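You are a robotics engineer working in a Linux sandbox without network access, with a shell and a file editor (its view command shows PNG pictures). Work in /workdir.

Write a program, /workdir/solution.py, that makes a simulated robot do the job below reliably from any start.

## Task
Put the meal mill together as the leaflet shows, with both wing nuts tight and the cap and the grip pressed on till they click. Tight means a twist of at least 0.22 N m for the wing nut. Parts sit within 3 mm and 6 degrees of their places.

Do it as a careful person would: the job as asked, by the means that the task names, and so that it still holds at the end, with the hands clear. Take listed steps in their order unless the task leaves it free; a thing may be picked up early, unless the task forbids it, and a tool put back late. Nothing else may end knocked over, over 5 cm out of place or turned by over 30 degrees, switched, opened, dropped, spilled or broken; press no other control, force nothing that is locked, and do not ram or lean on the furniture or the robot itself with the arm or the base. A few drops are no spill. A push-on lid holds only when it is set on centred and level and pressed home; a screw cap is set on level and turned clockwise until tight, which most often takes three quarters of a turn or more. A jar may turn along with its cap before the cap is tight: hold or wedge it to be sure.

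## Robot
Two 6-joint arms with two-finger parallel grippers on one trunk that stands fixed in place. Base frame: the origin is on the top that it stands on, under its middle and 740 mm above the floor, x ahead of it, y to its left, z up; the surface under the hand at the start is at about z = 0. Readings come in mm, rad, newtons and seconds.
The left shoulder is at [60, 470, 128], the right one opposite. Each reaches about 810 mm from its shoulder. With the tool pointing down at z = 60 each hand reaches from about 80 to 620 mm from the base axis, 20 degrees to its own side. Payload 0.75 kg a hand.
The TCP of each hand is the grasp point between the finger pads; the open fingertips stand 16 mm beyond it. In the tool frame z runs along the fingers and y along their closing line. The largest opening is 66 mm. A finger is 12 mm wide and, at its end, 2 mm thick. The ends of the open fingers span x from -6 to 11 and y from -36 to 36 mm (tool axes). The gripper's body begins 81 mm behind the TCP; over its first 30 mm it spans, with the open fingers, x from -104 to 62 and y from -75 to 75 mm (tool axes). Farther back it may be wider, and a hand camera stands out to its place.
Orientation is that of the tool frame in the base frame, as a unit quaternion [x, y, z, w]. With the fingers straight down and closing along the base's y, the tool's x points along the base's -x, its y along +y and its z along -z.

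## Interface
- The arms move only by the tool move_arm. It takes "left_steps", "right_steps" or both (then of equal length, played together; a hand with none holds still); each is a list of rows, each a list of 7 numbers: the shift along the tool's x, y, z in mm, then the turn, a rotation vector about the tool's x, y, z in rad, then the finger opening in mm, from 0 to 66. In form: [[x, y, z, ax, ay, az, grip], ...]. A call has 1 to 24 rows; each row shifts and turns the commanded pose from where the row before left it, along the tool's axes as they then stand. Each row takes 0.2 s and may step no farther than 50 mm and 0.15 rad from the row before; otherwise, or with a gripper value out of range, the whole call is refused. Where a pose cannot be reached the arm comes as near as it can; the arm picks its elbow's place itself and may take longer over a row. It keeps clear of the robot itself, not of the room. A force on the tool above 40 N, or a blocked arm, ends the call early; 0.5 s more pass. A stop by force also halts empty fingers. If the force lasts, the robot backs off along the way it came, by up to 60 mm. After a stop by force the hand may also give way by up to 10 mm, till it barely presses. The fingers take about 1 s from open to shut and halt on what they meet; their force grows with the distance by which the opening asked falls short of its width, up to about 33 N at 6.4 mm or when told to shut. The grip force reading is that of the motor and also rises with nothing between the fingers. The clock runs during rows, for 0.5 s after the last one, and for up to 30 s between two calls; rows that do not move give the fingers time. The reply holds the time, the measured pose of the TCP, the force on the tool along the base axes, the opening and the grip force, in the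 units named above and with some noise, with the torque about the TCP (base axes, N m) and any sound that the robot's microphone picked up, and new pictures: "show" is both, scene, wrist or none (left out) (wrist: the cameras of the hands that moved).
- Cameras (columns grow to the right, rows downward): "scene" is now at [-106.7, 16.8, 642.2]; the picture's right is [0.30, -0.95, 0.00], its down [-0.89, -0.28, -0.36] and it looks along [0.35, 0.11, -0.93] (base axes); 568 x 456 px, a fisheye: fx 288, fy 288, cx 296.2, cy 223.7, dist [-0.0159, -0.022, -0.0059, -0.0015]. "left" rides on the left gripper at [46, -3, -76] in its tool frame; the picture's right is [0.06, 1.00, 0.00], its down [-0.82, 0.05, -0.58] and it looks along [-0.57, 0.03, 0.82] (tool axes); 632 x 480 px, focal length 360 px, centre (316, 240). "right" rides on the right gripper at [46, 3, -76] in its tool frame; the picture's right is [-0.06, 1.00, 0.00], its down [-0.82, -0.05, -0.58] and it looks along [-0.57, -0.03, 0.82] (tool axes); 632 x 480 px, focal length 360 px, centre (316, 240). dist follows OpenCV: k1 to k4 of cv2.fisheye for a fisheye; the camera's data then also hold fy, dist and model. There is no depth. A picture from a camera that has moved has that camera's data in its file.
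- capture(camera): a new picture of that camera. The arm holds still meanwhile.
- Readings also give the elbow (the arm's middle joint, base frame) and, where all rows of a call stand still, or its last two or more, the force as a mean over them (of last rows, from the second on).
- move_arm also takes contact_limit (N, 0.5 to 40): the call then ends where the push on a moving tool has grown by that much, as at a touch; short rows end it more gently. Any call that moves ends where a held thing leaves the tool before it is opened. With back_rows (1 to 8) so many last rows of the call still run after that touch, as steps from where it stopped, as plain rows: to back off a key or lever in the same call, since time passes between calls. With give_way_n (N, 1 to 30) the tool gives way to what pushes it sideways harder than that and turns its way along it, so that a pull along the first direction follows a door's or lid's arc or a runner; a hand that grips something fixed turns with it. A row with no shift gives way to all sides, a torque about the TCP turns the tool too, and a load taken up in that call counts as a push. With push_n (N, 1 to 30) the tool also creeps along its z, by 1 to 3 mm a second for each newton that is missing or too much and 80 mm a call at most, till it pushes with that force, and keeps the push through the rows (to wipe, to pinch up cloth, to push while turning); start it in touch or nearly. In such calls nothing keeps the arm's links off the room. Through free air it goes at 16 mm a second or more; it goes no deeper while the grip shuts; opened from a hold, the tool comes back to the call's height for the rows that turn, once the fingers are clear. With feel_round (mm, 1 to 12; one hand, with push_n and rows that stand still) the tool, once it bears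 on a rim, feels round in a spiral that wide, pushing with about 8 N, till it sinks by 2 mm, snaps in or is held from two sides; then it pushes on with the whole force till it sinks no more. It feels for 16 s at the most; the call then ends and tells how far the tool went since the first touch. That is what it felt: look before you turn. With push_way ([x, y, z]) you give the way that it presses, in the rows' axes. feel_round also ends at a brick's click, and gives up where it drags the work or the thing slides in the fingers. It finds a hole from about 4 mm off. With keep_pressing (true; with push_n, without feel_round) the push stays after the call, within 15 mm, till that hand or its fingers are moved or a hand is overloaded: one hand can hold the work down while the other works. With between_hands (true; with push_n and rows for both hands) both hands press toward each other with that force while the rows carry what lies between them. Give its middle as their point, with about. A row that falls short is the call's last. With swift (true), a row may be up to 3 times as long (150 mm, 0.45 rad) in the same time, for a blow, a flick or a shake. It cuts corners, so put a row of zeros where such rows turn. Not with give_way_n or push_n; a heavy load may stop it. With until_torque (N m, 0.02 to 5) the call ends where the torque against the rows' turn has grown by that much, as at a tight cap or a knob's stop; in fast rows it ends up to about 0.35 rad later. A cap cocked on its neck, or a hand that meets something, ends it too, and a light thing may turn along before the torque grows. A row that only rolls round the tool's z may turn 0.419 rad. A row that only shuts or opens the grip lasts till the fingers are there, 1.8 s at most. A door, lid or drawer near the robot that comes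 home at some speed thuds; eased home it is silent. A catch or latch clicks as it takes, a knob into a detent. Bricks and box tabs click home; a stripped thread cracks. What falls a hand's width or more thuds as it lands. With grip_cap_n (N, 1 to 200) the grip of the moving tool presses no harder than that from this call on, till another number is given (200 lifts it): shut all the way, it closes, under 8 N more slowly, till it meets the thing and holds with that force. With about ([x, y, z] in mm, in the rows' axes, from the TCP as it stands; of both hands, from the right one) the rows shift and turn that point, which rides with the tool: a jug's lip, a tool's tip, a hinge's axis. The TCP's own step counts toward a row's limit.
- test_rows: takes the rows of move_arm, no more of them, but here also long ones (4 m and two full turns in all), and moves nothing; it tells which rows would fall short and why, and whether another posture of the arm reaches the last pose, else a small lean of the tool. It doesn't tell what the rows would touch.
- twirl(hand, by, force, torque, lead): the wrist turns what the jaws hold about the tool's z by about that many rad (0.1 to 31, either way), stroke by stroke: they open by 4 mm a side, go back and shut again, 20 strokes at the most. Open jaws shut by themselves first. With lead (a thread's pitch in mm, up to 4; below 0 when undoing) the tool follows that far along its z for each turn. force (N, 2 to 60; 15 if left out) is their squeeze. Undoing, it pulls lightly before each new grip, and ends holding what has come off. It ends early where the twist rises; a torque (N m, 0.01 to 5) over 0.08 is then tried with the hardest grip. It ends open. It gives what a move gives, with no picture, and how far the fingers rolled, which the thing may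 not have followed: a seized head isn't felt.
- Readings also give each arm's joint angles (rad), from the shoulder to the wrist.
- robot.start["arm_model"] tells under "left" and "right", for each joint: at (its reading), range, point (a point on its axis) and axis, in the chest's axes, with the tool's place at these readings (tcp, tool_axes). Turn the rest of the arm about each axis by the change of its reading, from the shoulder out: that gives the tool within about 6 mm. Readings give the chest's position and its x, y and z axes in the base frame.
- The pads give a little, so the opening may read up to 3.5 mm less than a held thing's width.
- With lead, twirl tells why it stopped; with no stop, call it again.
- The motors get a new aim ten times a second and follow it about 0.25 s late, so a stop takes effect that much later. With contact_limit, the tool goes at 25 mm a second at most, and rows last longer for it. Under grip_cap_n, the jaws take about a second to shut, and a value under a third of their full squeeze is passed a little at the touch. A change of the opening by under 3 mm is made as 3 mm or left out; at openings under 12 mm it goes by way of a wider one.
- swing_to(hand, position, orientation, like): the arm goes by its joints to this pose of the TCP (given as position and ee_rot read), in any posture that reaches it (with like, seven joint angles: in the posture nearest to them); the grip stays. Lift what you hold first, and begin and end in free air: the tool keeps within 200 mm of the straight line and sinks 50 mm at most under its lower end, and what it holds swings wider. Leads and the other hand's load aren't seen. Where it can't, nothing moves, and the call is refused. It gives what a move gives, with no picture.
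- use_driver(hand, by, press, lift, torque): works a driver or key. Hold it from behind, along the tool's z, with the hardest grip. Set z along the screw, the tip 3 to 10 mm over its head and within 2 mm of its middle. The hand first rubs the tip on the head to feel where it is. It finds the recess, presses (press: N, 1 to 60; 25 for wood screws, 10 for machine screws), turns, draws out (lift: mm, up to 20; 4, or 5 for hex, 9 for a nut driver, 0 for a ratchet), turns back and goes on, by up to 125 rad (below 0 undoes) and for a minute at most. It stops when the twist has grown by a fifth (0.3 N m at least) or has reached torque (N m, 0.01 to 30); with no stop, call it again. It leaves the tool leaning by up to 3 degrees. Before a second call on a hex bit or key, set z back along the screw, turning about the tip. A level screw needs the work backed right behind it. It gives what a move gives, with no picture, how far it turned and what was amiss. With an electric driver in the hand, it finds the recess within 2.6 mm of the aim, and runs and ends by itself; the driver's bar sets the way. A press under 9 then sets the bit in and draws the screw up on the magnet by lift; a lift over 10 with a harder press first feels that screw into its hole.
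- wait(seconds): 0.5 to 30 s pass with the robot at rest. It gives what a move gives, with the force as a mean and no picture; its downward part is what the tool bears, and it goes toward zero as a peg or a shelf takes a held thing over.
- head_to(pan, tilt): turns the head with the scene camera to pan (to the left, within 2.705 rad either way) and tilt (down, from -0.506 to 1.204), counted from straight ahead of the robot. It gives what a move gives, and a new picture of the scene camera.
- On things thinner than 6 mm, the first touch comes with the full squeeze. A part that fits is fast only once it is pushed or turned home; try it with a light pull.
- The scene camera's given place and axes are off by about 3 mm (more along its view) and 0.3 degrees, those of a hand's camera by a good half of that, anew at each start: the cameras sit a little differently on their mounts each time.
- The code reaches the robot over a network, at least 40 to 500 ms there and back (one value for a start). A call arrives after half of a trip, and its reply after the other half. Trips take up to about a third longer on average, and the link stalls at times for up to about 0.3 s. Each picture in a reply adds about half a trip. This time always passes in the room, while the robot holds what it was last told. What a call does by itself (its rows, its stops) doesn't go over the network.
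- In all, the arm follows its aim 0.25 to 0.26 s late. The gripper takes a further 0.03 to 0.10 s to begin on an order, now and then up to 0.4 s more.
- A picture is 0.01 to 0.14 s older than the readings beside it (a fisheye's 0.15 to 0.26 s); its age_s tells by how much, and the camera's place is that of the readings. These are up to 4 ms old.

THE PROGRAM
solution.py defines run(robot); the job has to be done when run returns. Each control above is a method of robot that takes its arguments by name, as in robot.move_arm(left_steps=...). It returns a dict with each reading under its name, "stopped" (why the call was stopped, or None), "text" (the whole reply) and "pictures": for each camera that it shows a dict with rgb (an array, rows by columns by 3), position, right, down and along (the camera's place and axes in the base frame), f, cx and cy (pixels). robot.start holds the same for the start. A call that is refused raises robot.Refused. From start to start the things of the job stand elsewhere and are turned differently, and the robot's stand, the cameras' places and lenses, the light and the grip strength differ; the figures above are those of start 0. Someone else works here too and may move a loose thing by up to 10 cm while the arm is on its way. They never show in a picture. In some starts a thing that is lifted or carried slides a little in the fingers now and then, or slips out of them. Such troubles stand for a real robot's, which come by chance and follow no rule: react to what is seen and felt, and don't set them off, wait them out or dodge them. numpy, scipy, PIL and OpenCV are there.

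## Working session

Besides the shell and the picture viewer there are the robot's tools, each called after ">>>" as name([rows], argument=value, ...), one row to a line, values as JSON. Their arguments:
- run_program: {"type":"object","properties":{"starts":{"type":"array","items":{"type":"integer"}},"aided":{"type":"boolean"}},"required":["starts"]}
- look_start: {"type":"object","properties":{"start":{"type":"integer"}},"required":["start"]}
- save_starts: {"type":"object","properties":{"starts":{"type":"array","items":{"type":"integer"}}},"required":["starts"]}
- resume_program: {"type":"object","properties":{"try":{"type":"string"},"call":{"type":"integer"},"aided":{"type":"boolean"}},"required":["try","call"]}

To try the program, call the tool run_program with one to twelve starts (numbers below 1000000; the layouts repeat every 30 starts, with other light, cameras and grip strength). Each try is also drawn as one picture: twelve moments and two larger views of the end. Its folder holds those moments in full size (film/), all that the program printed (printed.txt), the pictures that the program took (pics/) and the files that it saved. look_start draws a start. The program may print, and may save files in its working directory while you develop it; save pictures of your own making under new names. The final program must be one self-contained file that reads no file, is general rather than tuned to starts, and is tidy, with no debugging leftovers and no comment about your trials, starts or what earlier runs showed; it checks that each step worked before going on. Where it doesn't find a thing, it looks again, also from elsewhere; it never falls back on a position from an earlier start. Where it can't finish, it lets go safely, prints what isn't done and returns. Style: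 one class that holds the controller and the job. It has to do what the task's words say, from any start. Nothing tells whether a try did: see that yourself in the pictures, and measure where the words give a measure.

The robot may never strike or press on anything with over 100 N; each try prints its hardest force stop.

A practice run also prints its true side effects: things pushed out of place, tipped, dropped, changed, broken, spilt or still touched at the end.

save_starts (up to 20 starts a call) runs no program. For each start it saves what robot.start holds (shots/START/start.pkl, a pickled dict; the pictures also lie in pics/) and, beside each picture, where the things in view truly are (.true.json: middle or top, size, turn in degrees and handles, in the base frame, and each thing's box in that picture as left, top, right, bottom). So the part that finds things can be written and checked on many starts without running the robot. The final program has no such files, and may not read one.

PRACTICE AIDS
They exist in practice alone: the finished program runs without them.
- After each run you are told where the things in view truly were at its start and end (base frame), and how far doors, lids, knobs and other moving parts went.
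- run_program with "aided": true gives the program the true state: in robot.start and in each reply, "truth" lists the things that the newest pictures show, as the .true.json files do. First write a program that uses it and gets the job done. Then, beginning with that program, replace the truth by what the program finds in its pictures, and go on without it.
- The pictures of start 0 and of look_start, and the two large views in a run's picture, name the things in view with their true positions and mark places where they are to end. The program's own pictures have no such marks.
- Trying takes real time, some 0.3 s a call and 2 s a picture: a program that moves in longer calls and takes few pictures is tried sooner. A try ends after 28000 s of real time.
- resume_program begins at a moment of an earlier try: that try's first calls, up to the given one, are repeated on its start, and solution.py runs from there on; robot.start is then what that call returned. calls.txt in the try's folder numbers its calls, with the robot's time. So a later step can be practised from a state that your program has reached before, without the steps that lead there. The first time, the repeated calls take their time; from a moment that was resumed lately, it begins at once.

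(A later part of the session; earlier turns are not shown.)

```bash
cd /workdir; cat src/e_look.py
```

```text
    # ----------------------------------------------------------------------- looking

    def look(self, camera):
        """Takes a picture and gives it its true pose, its edges and its colours."""
        picture = self.listen(self.robot.capture(camera=camera))['pictures'][camera]
        image = cv2.GaussianBlur(picture['rgb'].astype(np.float32), (0, 0), 0.7)
        view = Record(camera=camera, image=image, focal=picture['f'], dist=picture.get('dist'),
                      centre=np.array([picture['cx'], picture['cy']]) - 0.5, pose=camera_pose(picture), screens=[])
        if camera in SIDE:
            arm = self.arms[camera]
            view.joints, view.pose = arm.joints, self.pose_at(camera) @ arm.lens
            view.screens.append(facing(solid(*fingers(arm.opening, 0.9)), inv(arm.lens)))
        view.screens += [facing(self.arm_mesh(hand), inv(view.pose)) for hand in SIDE if hand != camera]
        self.digest(view)
        return view

    def digest(self, view):
        view.clear = np.ones(view.image.shape[:2], np.float32)
        for screen in view.screens:
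            view.clear *= 1 - silhouette(view, screen)
        view.edges = edge_map(view.image) * view.clear[..., None]
        spots = self.shown(view, view.pose, WORK_AREA + (self.mill.pose[:3, 3] if self.mill else (300, 0, 0)))[1]
        if len(spots) > 15 or view.camera not in self.table_colour:
            self.table_colour[view.camera] = np.median(view.image[spots[:, 1], spots[:, 0]], axis=0)
        view.colours = colour_maps(view.image, view.clear, self.table_colour[view.camera])

    @staticmethod
    def shown(view, pose, points, border=4):
        """Which points this view's camera would show from a pose, and their pixels."""
        seen = placed(inv(pose), points)
        pixels = np.round(project(view, seen).clip(-9, 9999)).astype(int)
        shown = (seen[:, 2] > 1) & in_picture(view, pixels, border)
        shown[shown] = view.clear[pixels[shown, 1], pixels[shown, 0]] > 0
        return shown, pixels[shown]

    def viewpoints(self, hand, target, distances, elevations, rolls=(0,), turn=15):
        """The joint positions at which the hand's camera looks at a point."""
        distance, elevation, heading, roll = np.array(
            list(product(distances, elevations, range(0, 360, turn), rolls)), float).T
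        tools = pointing(radians(heading), radians(55 - elevation)) @ rz(radians(roll))
        cameras = tools @ self.arms[hand].lens
        tools[:, :3, 3] = target - cameras[:, :3, 3] - cameras[:, :3, 2] * distance[:, None]
        joints = self.joints_for(hand, tools)
        return joints[joint_room(joints) > 0.05]

    def face(self, hand, target, radius, distances, elevations, cost_of, keep_off=(), floor=50.0):
        """Takes the hand's camera to a clear view of a point. cost_of judges the lines of sight."""
        arm = self.arms[hand]
        choices = self.viewpoints(hand, target, distances, elevations)
        eyes = (self.pose_at(hand, choices) @ arm.lens)[:, :3, 3]
        costs = cost_of(target - eyes) + norm((choices - arm.joints) * JOINT_LEVER, axis=1) / 1800
        points = np.concatenate([self.obstacles(hand), *keep_off])
        around = points[norm(points - target, axis=1) > radius] - target
        tries = 3
        for i in np.argsort(costs):
            ray = unit(eyes[i] - target)
            ahead = around[(around @ ray > 0) & (around @ ray < norm(eyes[i] - target))]
            if (tries and norm(np.cross(ahead, ray), axis=1).min(initial=99) > 9
                    and self.clearance(hand, choices[i], points, FULL_OPENING, floor, 22) >= 22
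                    and self.allowed(hand, choices[i])):
                arm.order, tries = FULL_OPENING, tries - 1
                if self.travel(hand, choices[i]):
                    return True
        return False

    # ------------------------------------------------------------------- calibrating

    def find_mill(self):
        """Finds the mill's body, the largest red thing, with the head's camera."""
        kind = KINDS['mill']
        for pan, tilt in ((0.0, 1.1), (0.3, 0.95), (-0.3, 0.95)):
            self.note(self.robot.head_to(pan=pan, tilt=tilt))
            view = self.look('scene')
            spots = ground(view, np.dstack(np.indices(view.clear.shape)[::-1]), 40)
            red = (view.colours['red'] > 0.5) & (abs(spots - (375, 0, 40)) < (275, 450, 1)).all(2)
            count, _, sizes, centres = cv2.connectedComponentsWithStats(
                cv2.morphologyEx(red.astype(np.uint8), cv2.MORPH_OPEN, np.ones((5, 5))))
            if count > 1:
                x, y, _ = ground(view, centres[1 + sizes[1:, cv2.CC_STAT_AREA].argmax()], 45)
                mill = Record(name='mill', kind=kind, seated=True)
                starts = [shift(x, y) @ rz(radians(yaw)) for yaw in range(-40, 41, 10)]
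                locate([view], mill, starts, 30, (10, 10, 0, 0, 0, 0.2))
                if mill.score > 0.4:
                    self.mill = mill
                    self.things.append(mill)
                    return True
        return False

    def find_clutter(self):
        """Finds the tall things at the back of the table, which the arms have to keep off."""
        view = self.look('scene')
        spots = list(product(range(400, 800, 90), range(-630, 631, 90)))
        for name, yaws in (('leaflet', range(-45, 46, 15)), ('tin', [0])):
            thing = Record(name=name, kind=KINDS[name], seated=False)
            starts = [shift(x, y) @ rz(radians(yaw)) for x, y in spots for yaw in yaws]
            locate([view], thing, starts, 60, (20, 20, 0, 0, 0, 0.2), keep=5)
            if thing.score > 0.25:
                self.things.append(thing)

    def fit_lens(self, hand, views):
        """Finds where the camera truly sits on the hand, from the open fingers in its pictures."""
        arm, steps = self.arms[hand], []
        for view in views:
            seen = Record(**{**vars(view), 'pose': arm.given_lens, 'screens': [], 'edges': edge_map(view.image)})
            tips = Record(kind=Record(mesh=solid(*fingers(FULL_OPENING, 0, FINGER)), colour=None), pose=np.eye(4))
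            offset, _ = best_shift(seen, tips.kind, tips.pose, 20)
            free = loose(seen, (2, 2, 2, 0.003, 0.003, 0.003), seen.pose)
            free.step[:2] = -offset * 100 / seen.focal
            seen.pose = seen.pose @ nudge(free.step)
            refine([seen], [tips], [free], (10, 6, 4, 3, 2, 2))
            steps.append(free.step)
        arm.lens = arm.given_lens @ nudge(np.median(steps, axis=0))

    def sight_mill(self, view, reach):
        """Finds the mill in a hand's picture and keeps that for the calibration."""
        mill = self.mill
        offset, _ = best_shift(view, mill.kind, mill.pose, reach)
        view.pose = view.pose @ nudge([0, 0, 0, offset[1] / view.focal, -offset[0] / view.focal, 0])
        refine([view], [mill], [loose(view, (30, 30, 30, 0.2, 0.2, 0.2), mill.pose @ shift(z=70))],
               (14, 10, 7, 5, 3, 2, 2))
        if mill.fit > 0.4 and mill.count > 300:
            self.sightings.append((view.camera, view.joints, inv(view.pose) @ mill.pose))

    def fit_arms(self):
        """Finds the joint offsets, the hands' mounts and the mill's pose that suit all sightings."""
        first, middle = self.mill.pose, shift(z=70)

        def apply(x):
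            self.mill.pose = shift(x[0], x[1]) @ first @ rz(x[2] / 300)
            for (hand, arm), (offsets, mount, base) in zip(self.arms.items(), x[3:].reshape(2, 3, 6)):
                shoulder = shift(*SHOULDER[hand])
                arm.offsets, arm.mount = offsets / 150, nudge(mount / (3, 3, 3, 1000, 1000, 1000))
                arm.base = shoulder @ nudge(base / (5, 5, 5, 1500, 1500, 1500)) @ inv(shoulder)

        def residuals(x):
            apply(x)
            errors = np.array([inv(self.mill.pose @ middle) @ self.pose_at(hand, joints) @ self.arms[hand].lens
                               @ seen @ middle for hand, joints, seen in self.sightings])
            return np.r_[(step_of(errors) * (1, 1, 1, 120, 120, 120)).ravel(), 0.06 * x]

        result = least_squares(residuals, np.zeros(39), loss='soft_l1')
        apply(result.x)
        return result.fun[:-39].reshape(-1, 6)

    def tour(self, hand, goals):
        """Takes a picture from each of some joint positions high over the table."""
        arm, goals, views = self.arms[hand], list(goals), []
        while goals:
            goal = goals.pop(int(norm((goals - arm.joints) * JOINT_LEVER, axis=1).argmin()))
            if self.travel(hand, goal, 35):
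                views.append(self.look(hand))
        self.park(hand)
        return views

    def calibrate(self):
        """Shows the mill to each hand's camera from widely different postures. Returns the views."""
        views = []
        for hand in SIDE:
            points, choices = self.obstacles(hand), []
            for distance in range(280, 700, 50):
                if len(choices) < 120 or distance < 450:
                    choices += [q for q in self.viewpoints(hand, placed(self.mill.pose, (0, 0, 70)), [distance],
                                                           range(15, 90, 8), (-30, 0, 30))
                                if self.clearance(hand, q, points, floor=225) >= 36]
            choices, chosen = np.array(choices), [self.arms[hand].joints]
            for _ in range(9):
                chosen.append(choices[norm(choices[:, None] - chosen, axis=2).min(1).argmax()])
            own = self.tour(hand, chosen[1:])
            for view in own:
                self.sight_mill(view, 60)
            self.fit_lens(hand, own)
            self.arms[hand].view = Record(**{key: vars(own[0])[key] for key in ('image', 'clear', 'focal', 'centre', 'dist')})
            views += own
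        for again in (True, False):
            self.misfit = self.fit_arms()
            self.sightings = []
            for view in views:
                view.pose = self.pose_at(view.camera, view.joints) @ self.arms[view.camera].lens
                if again:
                    self.sight_mill(view, 12)
        return views

    # ----------------------------------------------------------------- finding things

    def covered(self, view, pose, spots):
        """Which spots this view's camera would show well from a pose."""
        rays = pose[:3, 3] - spots
        return self.shown(view, pose, spots, 30)[0] & (norm(rays, axis=1) < 560) & (unit(rays)[:, 2] > 0.7)

    def survey(self, views):
        """Adds views from above till they show each spot of the work area twice."""
        spots = placed(self.mill.pose, WORK_AREA)
        for hand in SIDE:
            own = spots[:, 1] * SIDE[hand] < 20
            points = self.obstacles(hand)
            choices = np.concatenate([self.viewpoints(hand, spot, (400,), (65, 85), turn=45)
                                      for spot in spots[own][::5]])
            cover = np.array([self.covered(self.arms[hand].view, pose, spots) & own
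                              for pose in self.pose_at(hand, choices) @ self.arms[hand].lens])
            need, goals = 2.0 - sum((self.covered(view, view.pose, spots) for view in views), 0 * spots[:, 0]), []
            while len(goals) < 9:
                gains = cover @ need.clip(0, 2) ** 2 * self.random.uniform(0.9, 1.0, len(cover))
                best = gains.argmax()
                if gains[best] < 12:
                    break
                if self.clearance(hand, choices[best], points, floor=215) >= 36:
                    goals.append(choices[best])
                    need -= cover[best]
                cover[norm(choices - choices[best], axis=1) < 0.25] = False
            views += self.tour(hand, goals)
        self.floor = 0.0
        return views

    def levels_at(self, name, point):
        """The heights at which a thing of this name could rest near a point."""
        levels = {0.0, 12.0} if name == 'bridge' else {0.0}
        for thing in self.things:
            if thing.name in SHELVES and name not in SHELVES:
                *size, level = SHELVES[thing.name]
                if (abs(placed(inv(thing.pose), point)[:2]) < np.add(size, 8)).all():
                    levels.add(level)
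        return levels

    def fitted(self, views, name, middle, reach, slack=0.0):
        """A thing of this name for each way in which it can rest near a point, fitted to the views."""
        kind, trials, lean = KINDS[name], [], 0.002
        groups = [resting_poses(kind, *middle[:2], level, int(np.clip(300 / kind.radius, 4, 18)), [rest])
                  for level in self.levels_at(name, middle) for rest in kind.rests]
        if name == 'shaft' and middle[2] > 60:
            upright = Record(kind=kind, pose=shift(*middle[:2], 6))
            groups, lean = [[pose @ rz(yaw) for pose in leaning_poses(upright, (9,)) for yaw in (0, 0.5, 1.0)]], 0.02
        for starts in groups:
            trials.append(Record(name=name, kind=kind, seated=False, sure=False))
            trials[-1].views = locate(views, trials[-1], starts, reach, (5, 5, 0.3, lean, lean, 0.2),
                                      keep=2 + 3 * (lean > 0.01), slack=slack)
        return trials

    def weigh(self, views, name, middle):
        """A thing of this name near a point, placed and scored by the views that show it best."""
        radius = KINDS[name].radius
        ring = (middle + circle(min(radius * 0.6, 40), 0, 8))[None]
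        merits = [sample(view, view.open, ring).mean() ** 2 * scale_at(view, middle)
                  * unit(view.pose[:3, 3] - middle)[2] for view in views]
        views = [views[i] for i in np.argsort(merits)[:-5:-1] if merits[i] > 0.3 * max(merits)]
        leads = []
        for thing in self.fitted(views[:1], name, middle, 6 + radius / (2 if name == 'pan' else 4)) if views else ():
            doubt = 0.12 * sum(n == name and norm(spot - middle_of(thing)) < 15 for n, spot in self.misses)
            doubt += 0.15 * (name == 'shaft' and middle[2] < 60)
            del thing.views
            leads.append(Record(name=name, thing=thing, views=views, doubt=doubt,
                                score=match(views, thing.kind, thing.pose, 3) - doubt))
        return max(leads, key=lambda lead: lead.score, default=Record(name=name, score=0.0))

    def find(self, views, names, faintest=0.2):
        """Finds things of these names in the views and adds them to the known ones."""
        low, high = placed(self.mill.pose, WORK_AREA).min(0) - 60, placed(self.mill.pose, WORK_AREA).max(0) + 60
        cells = np.dstack(np.meshgrid(*(np.arange(low[i], high[i], CELL) for i in (0, 1)), indexing='ij'))
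        for view in views:
            view.open = view.clear * ~cover(view, Record(kind=Record(mesh=FEET), pose=np.eye(4)))
            for thing in self.things:
                if thing.name not in SHELVES or thing is self.mill:
                    view.open *= ~cover(view, thing, 10)
                    explain(view, thing)
        names = list(names)
        for shelves, least in ((True, 0.2), (False, 0.4), (False, faintest)):
            leads = self.leads(views, [name for name in names if (name in SHELVES) == shelves], cells)
            while True:
                lead = max((t for t in leads if t.name in names and t.score > least),
                           key=lambda t: t.score, default=None)
                if lead is None:
                    break
                thing, before = lead.thing, lead.score
                lead.score = thing.score = match(lead.views, thing.kind, thing.pose, 3) - lead.doubt
                if lead.score > before - 0.01:
                    self.adopt(thing, views)
                    names.remove(thing.name)
                    lead.score = 0.0

    def leads(self, views, names, cells):
        """Things of these names, weighed at the spots where their colours show."""
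        votes, leads = {}, []
        for name in dict.fromkeys(names):
            kind = KINDS[name]
            heights = (40,) if name == 'hopper' else (12, 30) if kind.radius < 25 else (12,)
            colour = 'steel' if name == 'pan' else kind.colour
            for z in heights:
                if (colour, z) not in votes:
                    votes[colour, z] = colour_vote(views, colour, np.insert(cells, 2, z, axis=2))
            spots = likely_spots(kind, [votes[colour, z] for z in heights], cells, 7)
            if name == 'shaft':
                spots[:0] = [placed(t.pose, (0, y, 104)) for t in self.all_named('block') for y in (-30, 30)]
            for number, spot in enumerate(spots):
                leads.append(self.weigh(views, name, spot))
                if kind.radius > 60 and number and max(t.score for t in leads if t.name == name) > 0.42:
                    break
        return leads

    def adopt(self, thing, views):
        """Adds a thing to the known ones, so that nothing else is seen in its place."""
        self.things.append(thing)
        for view in views:
            if thing.name not in SHELVES:
                explain(view, thing)
            else:
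                view.colours['brown'] *= ~cover(view, thing)
        if thing.name == 'bridge' and thing.pose[2, 3] > 6 and not self.all_named('rest'):
            self.things.append(Record(name='rest', kind=KINDS['rest'], seated=False, pose=shift(z=-12) @ thing.pose))

    def all_named(self, name):
        return [thing for thing in self.things if thing.name == name]

    def is_seated(self, name):
        return any(thing.seated for thing in self.all_named(name))

    def missing(self):
        """The names of the parts that have not been found."""
        names = [step.name for step in STAGES]
        for thing in self.things:
            if thing.name in names:
                names.remove(thing.name)
        return names

    def forget(self, thing):
        """Drops a part that is no longer where it was, and notes that place."""
        self.things = [other for other in self.things if other is not thing]
        self.misses.append((thing.name, middle_of(thing)))

    def views_of(self, middle, radius, distance, elevation, count=1, earlier=()):
        """Pictures of a point on the table, from as many sides."""
        views = list(earlier)

        def cost_of(rays):
            steep = abs(np.degrees(np.arcsin(unit(rays)[:, 2])) + elevation) / 40
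            alike = sum((unit(rays) @ view.pose[:3, 2] - 0.7).clip(0, 1) * 8 for view in views)
            return steep + alike + norm(rays, axis=1) / 150 + self.random.uniform(0, 0.1, len(rays))

        for _ in range(count):
            for hand in sorted(SIDE, key=lambda hand: norm(SHOULDER[hand] - middle)):
                self.park(OTHER[hand])
                if self.face(hand, middle, radius, distance + np.array([0, 40, 90]), (42, 54, 64, 75, 85), cost_of):
                    views.append(self.look(hand))
                    break
        return views

    def search(self, name, everywhere):
        """Looks for a lost part around where it was last, or on the whole table."""
        spots = [spot for missed, spot in self.misses if missed == name]
        if everywhere or not spots:
            for hand in SIDE:
                self.park(hand)
                self.open_to(hand, FULL_OPENING)
            views = self.survey([])
        else:
            views = self.views_of(spots[-1] * (1, 1, 0), 90, 340, 78, 3)
        self.find(views, self.missing(), 0.13)

    def recognise(self, views, names, middle):
        """The thing, of any of these names, that close views show near a point. The first name is likeliest."""
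        best = max((trial for name, way in product(names, (1, -1))
                    for trial in self.fitted(views[::way], name, middle, 12 + KINDS[names[0]].radius / 4, SLACK)),
                   key=lambda trial: trial.score + 0.02 * (trial.name == names[0]))
        if best.kind.order in (2, 4) and abs(best.pose[2, 2]) > 0.9:
            best_turn(best.views, best)
            locate(views, best, [best.pose], 1, (2, 2, 0.5, 0.002, 0.002, 0.05), slack=SLACK)
        if 0.2 < best.score < 0.55 and best.name != 'shaft':
            leaning = Record(**vars(best))
            locate(views, leaning, leaning_poses(best), 5, (5, 5, 3, 0.1, 0.1, 0.2), keep=5, slack=SLACK)
            best = leaning if leaning.score > best.score + 0.1 else best
        del best.views
        return best

    def inspect(self, thing):
        """Looks closely at a loose part, and finds out what it is and how it rests.

        Returns whether it is the part that it was taken for.
        """
        name, kind, middle, views = thing.name, thing.kind, middle_of(thing), []
        for elevation in (62, 62) if name == 'shaft' else (75, 45):
            views = self.views_of(middle, kind.radius + 12, 130 + kind.radius * 1.3, elevation, earlier=views)
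        if not views:
            return False
        doubted = self.missing() + [t.name for t in self.things if t.kind.grips and not t.sure]
        rivals = {other for other in doubted if other != name and KINDS[other].colour == kind.colour
                  and 0.6 < KINDS[other].radius / kind.radius < 1.6 and kind.radius < 45 and not thing.sure}
        best = self.recognise(views, [name, *sorted(rivals)], middle)
        if best.score < 0.35:
            self.forget(thing)
            return False
        if best.name != name and best.name not in self.missing():
            double = min((t for t in self.all_named(best.name) if not t.sure), key=lambda t: t.score)
            double.name, double.kind = name, kind
        vars(thing).update(vars(best), sure=True)
        return best.name == name
```

```bash
cd /workdir; cat src/c_see.py
```

```text
# -------------------------------------------------------------------------- pictures


def camera_pose(picture):
    pose = shift(*picture['position'])
    pose[:3, :3] = Rotation.from_matrix(np.c_[picture['right'], picture['down'], picture['along']]).as_matrix()
    return pose


def project(view, points):
    """The pixels of points that are given in the camera's frame."""
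    if view.dist is None:
        return points[..., :2] / points[..., 2:] * view.focal + view.centre
    angle = np.arctan2(norm(points[..., :2], axis=-1, keepdims=True), points[..., 2:])
    radius = angle * np.polyval([*view.dist[::-1], 1], angle**2)
    return unit(points[..., :2]) * radius * view.focal + view.centre


def pixels_of(view, points):
    return project(view, placed(inv(view.pose), points))


def ground(view, pixels, z=0.0):
    """Where the rays through some pixels meet the level z."""
    flat = (np.asarray(pixels, float) - view.centre) / view.focal
    if view.dist is not None:
        angle = radius = norm(flat, axis=-1, keepdims=True)
        for _ in range(8):
            angle = np.minimum(radius / np.polyval([*view.dist[::-1], 1], angle**2), 1.5)
        flat = unit(flat) * np.tan(angle)
    rays = np.concatenate([flat, np.ones_like(flat[..., :1])], -1) @ view.pose[:3, :3].T
    return view.pose[:3, 3] + rays * (z - view.pose[2, 3]) / np.minimum(rays[..., 2:], -1e-6)


def in_picture(view, pixels, border=4):
    size = np.array(view.image.shape[1::-1])
    return ((pixels >= border) & (pixels < size - border - 1)).all(-1)


def facing(mesh, pose):
    """The triangles that face the camera, of a mesh posed in the camera's frame."""
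    triangles = placed(pose, mesh.corners)[mesh.triangles]
    a, b, c = triangles.transpose(1, 0, 2)
    return triangles[((np.cross(b - a, c - a) * a).sum(1) < 0) & (triangles[..., 2].min(1) > 1)]


def hidden(points, triangles):
    """Which points lie behind any of the triangles, both in the camera's frame."""
    out = np.zeros(len(points), bool)
    if not len(points):
        return out
    spots, flat = points[:, :2] / points[:, 2:], triangles[..., :2] / triangles[..., 2:]
    near = ((flat.max(1) > spots.min(0)) & (flat.min(1) < spots.max(0))).all(1)
    flat, depths = flat[near], triangles[near, :, 2]
    low, high, x, y = flat.min(1), flat.max(1), spots[:, :1], spots[:, 1:]
    i, j = np.nonzero((x > low[:, 0]) & (x < high[:, 0]) & (y > low[:, 1]) & (y < high[:, 1]))
    d = flat[j] - spots[i, None]
    share = d[:, [1, 2, 0], 0] * d[:, [2, 0, 1], 1] - d[:, [1, 2, 0], 1] * d[:, [2, 0, 1], 0]
    share /= share.sum(1, keepdims=True) - 1e-18
    depth = 1 / ((share / depths[j]).sum(1) + 1e-12)
    out[i[(share.min(1) >= 0) & (depth < points[i, 2] - 0.7)]] = True
    return out


def outline(view, mesh, pose, screens=(), spacing=3.0):
    """Points along the edges that a camera sees of a mesh, with their pixels and normals."""
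    seen = inv(view.pose) @ pose
    starts, ends = placed(seen, mesh.corners)[mesh.edges.T]
    front = (mesh.normals @ seen[:3, :3].T * starts[:, None]).sum(2) < 0
    shown = (front[:, 0] != front[:, 1]) | (mesh.sharp & front.all(1))
    edge = np.nonzero(shown & (starts[:, 2] > 5) & (ends[:, 2] > 5))[0]
    lengths = norm(project(view, starts[edge]) - project(view, ends[edge]), axis=1).clip(1e-6, 900)
    marks = np.arange(spacing / 2, lengths.sum(), spacing)
    which = np.searchsorted(lengths.cumsum(), marks)
    edge, share = edge[which], 1 - (lengths.cumsum()[which] - marks) / lengths[which]
    points = starts[edge] + (ends - starts)[edge] * share[:, None]
    bare = ~hidden(points, facing(mesh, seen))
    keep = np.nonzero(bare & in_picture(view, project(view, points)))[0]
    if screens:
        keep = keep[~hidden(points[keep], np.concatenate(screens))]
    edge, share, points = edge[keep], share[keep], points[keep]
    pixels = project(view, points)
    along = unit(project(view, points + 0.1 * unit(ends - starts)[edge]) - pixels)
    return Record(points=placed(inv(seen), points), pixels=pixels, edge=edge, share=share,
                  outward=unit(mesh.normals[edge].sum(1)), normals=along[:, ::-1] * (-1, 1), shown=len(keep) / max(1, bare.sum()))


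def find_edges(view, line, reach):
    """For each point of an outline the likeliest edge across it, and that edge's weight."""
    steps = np.arange(-reach - 1, reach + 1.01, 0.5)
    across = line.pixels[:, None] + steps[:, None] * line.normals[:, None]
    along = (line.normals[:, ::-1] * (1, -1))[:, None]
    colours = sum(cv2.remap(view.image, (across + k * along).astype(np.float32), None, cv2.INTER_LINEAR,
                            borderMode=cv2.BORDER_REPLICATE) for k in (-1.5, 0, 1.5)) / 3
    slope = 100 * norm(colours[:, 2:] - colours[:, :-2], axis=2) / (colours[:, 1:-1].mean(2) + 40)
    before, here, after, steps = slope[:, :-2], slope[:, 1:-1], slope[:, 2:], steps[2:-2]
    merit = (here >= before) * (here > after) * np.sqrt(here) * np.exp(-0.5 * (steps / (0.6 * reach)) ** 2)
    best = np.arange(len(merit)), merit.argmax(1)
    curve = np.minimum(before[best] - 2 * here[best] + after[best], -1e-6)
    offset = np.clip(steps[best[1]] + 0.25 * (before[best] - after[best]) / curve, -reach, reach)
    weight = np.clip((here[best] - 2.5) / 8, 0, 1) * (merit[best] > 0)
    return line.pixels + offset[:, None] * line.normals, weight


def loose(item, sigma, pivot=None, anchor=None):
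    """Lets refine move a thing or a view away from anchor: sigma holds for the axes of the frame pivot."""
    pivot = shift(*item.pose[:3, 3]) if pivot is None else pivot
    rest = inv(pivot) @ (item.pose if anchor is None else anchor)
    return Record(item=item, pivot=pivot, rest=rest, step=step_of(inv(pivot) @ item.pose @ inv(rest)),
                  sigma=np.maximum(sigma, 1e-6))


def refine(views, things, freedoms, reaches=(6, 4, 3, 2, 2), screens=(), focus=None, search=0):
    """Moves the loose things and views till the things' outlines lie on the pictures' edges.

    Edges near the point focus count most. With search, each outline is first sought as a
    whole within so many pixels. Each thing is left with its count of outline points and
    the share of them that fit.
    """
    prior = np.concatenate([free.sigma for free in freedoms]) ** -2.0
    for whole, reach in [(True, search)] * (search > 0) + [(False, reach) for reach in reaches]:
        matches = []
        for view in views:
            faces = [(t, facing(t.kind.mesh, inv(view.pose) @ t.pose)) for t in (*things, *screens)]
            for thing in things:
                covers = [f for t, f in faces if t is not thing]
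                line = outline(view, thing.kind.mesh, thing.pose, [*view.screens, *covers],
                               max(3.0, 1.4 * scale_at(view, thing.pose[:3, 3])))
                if whole:
                    offset, score = best_shift(view, thing.kind, thing.pose, reach, covers)
                    matches.append((view, thing, line, line.pixels + offset, np.full(len(line.pixels), score)))
                elif len(line.points):
                    matches.append((view, thing, line, *find_edges(view, line, reach)))
        scale = max(0.5, reach / 4)
        for _ in range(3):
            for thing in things:
                thing.count = thing.hits = 0
            normal, pull = np.diag(prior), prior * np.concatenate([free.step for free in freedoms])
            for view, thing, line, goal, weight in matches:
                world = placed(thing.pose, line.points)
                miss = ((pixels_of(view, world + np.r_[np.zeros((1, 3)), 0.01 * np.eye(3)][:, None]) - goal)
                        * line.normals).sum(2)
                miss, slope = miss[0], (miss[1:] - miss[0]).T / 0.01
                jacobian = np.zeros((len(miss), len(freedoms), 6))
                for i, free in enumerate(freedoms):
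                    if free.item is thing or free.item is view:
                        push = slope @ free.pivot[:3, :3] * (1 if free.item is thing else -1)
                        lever = placed(inv(free.pivot), world) - free.step[:3]
                        jacobian[:, i] = np.c_[push, np.cross(lever, push)]
                jacobian = jacobian.reshape(len(miss), len(prior))
                trust = weight / (1 + (miss / scale) ** 2) ** 2 / (3 * scale**2)
                if focus is not None:
                    trust /= 1 + (norm(world - focus, axis=1) / 60) ** 2
                # Blur makes a thing look a little thicker or thinner, which tells nothing of its place.
                swell = (slope * (line.outward @ thing.pose[:3, :3].T)).sum(1)
                weighted = trust[:, None] * (jacobian - np.outer(swell, (trust * swell) @ jacobian)
                                             / (trust @ swell**2 + 0.12**-2))
                normal += weighted.T @ jacobian
                pull += weighted.T @ miss
                thing.count += len(miss)
                thing.hits += weight[abs(miss) < 0.9].sum()
            for free, change in zip(freedoms, np.linalg.solve(normal, pull).reshape(-1, 6)):
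                free.step = free.step - change
                free.item.pose = free.pivot @ nudge(free.step) @ free.rest
    for thing in things:
        thing.fit = thing.hits / max(thing.count, 20)


WAYS_IN = (((6, 4, 3, 2), 0), ((20, 14, 10, 7, 5, 3, 2), 0), ((7, 5, 3, 2), 22))


def improve(views, thing, sigma, pivot, hops, screens=()):
    """Refits a thing from each of some hops away, to get it off edges that are not its own.

    A hop is a step in the frame pivot, or an angle about the thing's own axis.
    """
    first, best = thing.pose, Record(merit=-np.inf)
    for number, hop in enumerate([None] * len(WAYS_IN) + hops):
        if hop is None:
            thing.pose = first
        else:
            thing.pose = pivot @ nudge(hop) @ inv(pivot) @ best.pose if np.ndim(hop) else best.pose @ rz(hop)
        reaches, search = WAYS_IN[number] if hop is None else ((9, 5, 3, 2), 0)
        refine(views, [thing], [loose(thing, sigma, pivot, first)], reaches, screens, search=search)
        count = count if number else thing.count
        moved = placed(thing.pose, thing.kind.mesh.corners) - placed(first, thing.kind.mesh.corners)
        merit = 2 * thing.hits / (thing.count + count + 20) - 0.002 * norm(moved, axis=1).mean()
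        if merit > best.merit + 0.01:
            best = Record(merit=merit, pose=thing.pose, fit=thing.fit)
    thing.pose, thing.fit = best.pose, best.fit


def hops_for(kind, *steps):
    """Hops both ways along (axis, size) steps, and turns for a kind that is not round."""
    turns = [] if kind.order == ROUND else np.array([13, 8, 4]) / max(kind.radius, 30)
    return [sign * hop for hop in (*(np.eye(6)[axis] * size for axis, size in steps), *turns) for sign in (1, -1)]


def edge_map(image):
    """For each pixel the direction of its edge, as a vector of twice the angle."""
    gx, gy = (cv2.Sobel(image, cv2.CV_32F, *way) / 8 for way in ((1, 0), (0, 1)))
    xx, xy, yy = (gx * gx).sum(2), (gx * gy).sum(2), (gy * gy).sum(2)
    strength = np.clip((100 * np.sqrt(xx + yy) / (image.mean(2) + 40) - 2.5) / 10, 0, 1)
    weight = strength / (np.hypot(xx - yy, 2 * xy) + 1e-6)
    return cv2.GaussianBlur(np.dstack([(xx - yy) * weight, 2 * xy * weight]), (0, 0), 0.8)


def silhouette(view, triangles):
    """The mask that some triangles, in the camera's frame, cover in the picture."""
    mask = np.zeros(view.image.shape[:2], np.uint8)
    for corners in np.round(project(view, triangles).clip(-2000, 2000) * 16).astype(np.int32):
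        cv2.fillConvexPoly(mask, corners, 1, shift=4)
    return mask


def best_shift(view, kind, pose, reach, covers=()):
    """The shift in pixels at which a thing at this pose matches the picture best, and how well.

    The match counts the edges and, for a kind that has a colour, how that fills it.
    """
    line = outline(view, kind.mesh, pose, [*view.screens, *covers], spacing=2.0)
    if len(line.pixels) < 12:
        return np.zeros(2), 0.0
    spots = np.round(line.pixels).astype(int)
    low, size = spots.min(0) - 4, np.ptp(spots, axis=0) + 9
    nx, ny = line.normals.T
    pattern = np.zeros((size[1], size[0], 3), np.float32)
    np.add.at(pattern, tuple((spots - low).T[::-1]), np.c_[nx * nx - ny * ny, 2 * nx * ny, 0 * nx] / len(nx))

    def window(layer, grow):
        return cv2.warpAffine(layer, np.c_[np.eye(2), grow - low], tuple(map(int, size + 2 * grow)))

    layers = np.dstack([window(view.edges, reach), window(view.colours.get(kind.colour, view.clear), reach)])
    if kind.colour:
        mask, clear = window(silhouette(view, facing(kind.paint, inv(view.pose) @ pose)), 0), window(view.clear, 0)
        inside = cv2.erode(mask, np.ones((3, 3))) * clear
        around = (cv2.dilate(mask, np.ones((7, 7))) - mask) * clear
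        pattern[..., 2] = inside / (inside.sum() + 1) - around / (around.sum() + 1)
        pattern *= np.float32([0.62, 0.62, 0.38])
    scores = cv2.matchTemplate(layers, pattern, cv2.TM_CCORR)
    y, x = np.unravel_index(scores.argmax(), scores.shape)
    return np.array([x - reach, y - reach], float), max(0.0, scores[y, x]) * min(1.0, line.shown / 0.6) ** 0.5


def above(values, limit, softness=0.08):
    return np.clip((values - limit) / softness + 0.5, 0, 1)


def colour_maps(image, clear, table):
    """How well each pixel matches each of the things' colours, judged against the table's."""
    colour = (image + 3) / (table + 3)
    value = colour.max(2)
    coarse = cv2.resize(np.where(clear > 0, value, 1), None, fx=0.1, fy=0.1, interpolation=cv2.INTER_AREA)
    value /= cv2.resize(percentile_filter(coarse, 70, 21).clip(0.6, 1.5), value.shape[::-1])
    green, blue = colour[..., 1] / colour[..., 0], colour[..., 2] / colour[..., 1]
    grey = above(green + 0.35 * (0.38 - value).clip(0), 0.87) * above(blue, 0.82)
    warm = above(green, 0.56) * above(0.9, green)
    maps = {'dark': grey * above(0.58, value, 0.25), 'steel': grey * above(0.86, value, 0.2),
            'gold': above(green, 0.56) * above(0.6, blue, 0.14), 'red': above(0.56, green),
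            'wood': warm * above(blue, 0.54) * above(0.84, blue) * above(value, 0.58, 0.2),
            'brown': warm * above(blue, 0.66) * above(0.8, value, 0.2)}
    return {name: (match * clear).astype(np.float32) for name, match in maps.items()}


def scale_at(view, point):
    """Pixels per mm."""
    return view.focal / norm(point - view.pose[:3, 3])


def middle_of(thing):
    return placed(thing.pose, thing.kind.middle)


def match(views, kind, pose, reach=0):
    """How well a thing at this pose suits the views, from 0 to about 1."""
    return np.mean([best_shift(view, kind, pose, reach)[1] for view in views])


def agreement(view, mesh, pose):
    """How much of a mesh's outline at this pose the picture bears out, less how much it does not."""
    line = outline(view, mesh, pose, view.screens, 2.0)
    (nx, ny), (x, y) = line.normals.T, np.round(line.pixels).astype(int).T
    return ((view.edges[y, x] * np.c_[nx * nx - ny * ny, 2 * nx * ny]).sum(1).clip(-0.1, 0.35) - 0.03).sum()


def best_turn(views, thing):
    """Turns a thing about its own axis to where its lugs, ears or corners suit the views best."""
    kind = thing.kind
    poses = thing.pose @ rz(np.arange(0, 2 * pi / kind.order, min(0.1, 2.0 / kind.radius)))
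    thing.pose = max(poses, key=lambda pose: sum(agreement(view, kind.mesh, pose) for view in views))


def locate(views, thing, starts, reach, sigma, level=True, keep=2, slack=0.0):
    """Tries a thing near each of the start poses and leaves it where it suits the views best.

    From a start it may shift by reach mm: on its level, or else across the first view.
    The other views may be out by about slack mm; they are returned as they then stand.
    """
    view, kind, trials = views[0], thing.kind, []
    for pose in starts:
        middle = placed(pose, kind.middle)
        scale = scale_at(view, middle)
        offset, score = best_shift(view, kind, pose, int(reach * scale))
        moved = (ground(view, pixels_of(view, middle) + offset, middle[2]) - middle if level
                 else view.pose[:3, :2] @ offset / scale)
        trials.append((score, shift(*moved) @ pose))
    results, axes = [], []
    for _, pose in sorted(trials, key=lambda trial: -trial[0]):
        alike = [axis @ pose[:3, 2] for axis in axes if abs(axis[2] - pose[2, 2]) < 0.5]
        if sum(same > 0 for same in alike) >= keep or len(alike) > keep:
            continue
        thing.pose, seen = pose, [view, *(Record(**vars(other)) for other in views[1:])]
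        axes.append(pose[:3, 2])
        eased = [loose(other, (slack, slack, slack, 0, 0, 0)) for other in seen[1:] if slack]
        refine(seen, [thing], [loose(thing, sigma, shift(*middle_of(thing))), *eased], (6, 4, 3, 2),
               search=int(4 * slack * scale))
        strain = sum(norm(free.step) ** 2 for free in eased) / (30 * slack**2 + 1e-9)
        results.append((np.sqrt(match(seen, kind, thing.pose) * thing.fit) / (1 + strain), thing.fit, thing.pose, seen))
    thing.score, thing.fit, thing.pose, seen = max(results, key=lambda result: result[0])
    return seen


def resting_poses(kind, x, y, z=0.0, step=20, rests=None):
    """The ways that a thing can rest with its middle over a spot, in turns of step degrees."""
    poses = []
    for rest in rests or kind.rests:
        span = 360 // kind.order if abs(rest[2, 2]) > 0.9 else 360
        poses += [shift(x, y, z) @ rz(radians(yaw)) @ rest for yaw in range(0, span, step)]
    return poses


def leaning_poses(thing, rises=(6, 12, 20)):
    """A thing's pose, and those in which it leans on something with one side."""
    middle, corners, poses = shift(*middle_of(thing)), thing.kind.mesh.corners, [thing.pose]
    for rise, heading in product(rises, radians(np.arange(0, 360, 45))):
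        pose = middle @ rz(heading) @ ry(rise / (2 * thing.kind.radius)) @ rz(-heading) @ inv(middle) @ thing.pose
        poses.append(shift(z=placed(thing.pose, corners)[:, 2].min() - placed(pose, corners)[:, 2].min()) @ pose)
    return poses


CELL = 3.0


def sample(view, layer, points):
    """The values of a layer of the picture at a grid of points; 0 outside of it."""
    seen = placed(inv(view.pose), points)
    return cv2.remap(layer, project(view, seen).astype(np.float32), None, cv2.INTER_LINEAR) * (seen[..., 2] > 1)


def cover(view, thing, level=-1.0):
    """Where a thing, or what it has above a level, shows in a picture, with a small margin."""
    triangles = facing(thing.kind.mesh, inv(view.pose) @ thing.pose)
    triangles = triangles[placed(view.pose, triangles)[..., 2].max(1) > level]
    return cv2.dilate(silhouette(view, triangles), np.ones((7, 7))) > 0


def explain(view, thing):
    """Takes a known thing's edges and its colour out of a picture."""
    view.edges[cover(view, thing, 10)] = 0
    whole = cover(view, thing)
    for colour in ('dark', 'steel') if thing.kind.colour in ('dark', 'steel') else (thing.kind.colour,):
        view.colours[colour][whole] = 0


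def colour_vote(views, colour, points):
    """For a grid of points, the share of the views that show a colour there."""
    total, weights = 0.0, 0.1
    for view in views:
        rays = view.pose[:3, 3] - points
        weight = (unit(rays)[..., 2] - 0.4).clip(0, 1) * (400 / norm(rays, axis=-1)) ** 2
        total = total + weight * sample(view, view.colours[colour] * view.open, points)
        weights = weights + weight * sample(view, view.open, points)
    return (total / weights).astype(np.float32)


def footprint(kind, pose):
    """A pattern of cells around a thing's middle: what it covers from above, less a band around that."""
    half = int(kind.radius / CELL) + 4
    mask = np.zeros((2 * half + 1,) * 2, np.uint8)
    corners = (placed(pose, kind.mesh.corners) - placed(pose, kind.middle))[:, 1::-1] / CELL + half
    for triangle in np.round(corners * 16).astype(np.int32)[kind.mesh.triangles]:
        cv2.fillConvexPoly(mask, triangle, 1, shift=4)
    band = cv2.dilate(mask, np.ones((7, 7))) - cv2.dilate(mask, np.ones((3, 3)))
    return (mask / mask.sum() - 0.7 * band / band.sum()).astype(np.float32)


def likely_spots(kind, votes, cells, count):
    """The points at which a kind's footprint, as it could rest, suits any of the votes best."""
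    best = np.max([cv2.filter2D(vote, -1, footprint(kind, pose), borderType=cv2.BORDER_CONSTANT)
                   for pose in resting_poses(kind, 0, 0, step=15) for vote in votes], axis=0)
    found = []
    while len(found) < count and best.max() > 0.12:
        at = np.unravel_index(best.argmax(), best.shape)
        found.append(np.append(cells[at], placed(kind.rests[0], kind.middle)[2]))
        best[norm(cells - cells[at], axis=-1) < 12 + kind.radius / 2] = 0
    return found
```

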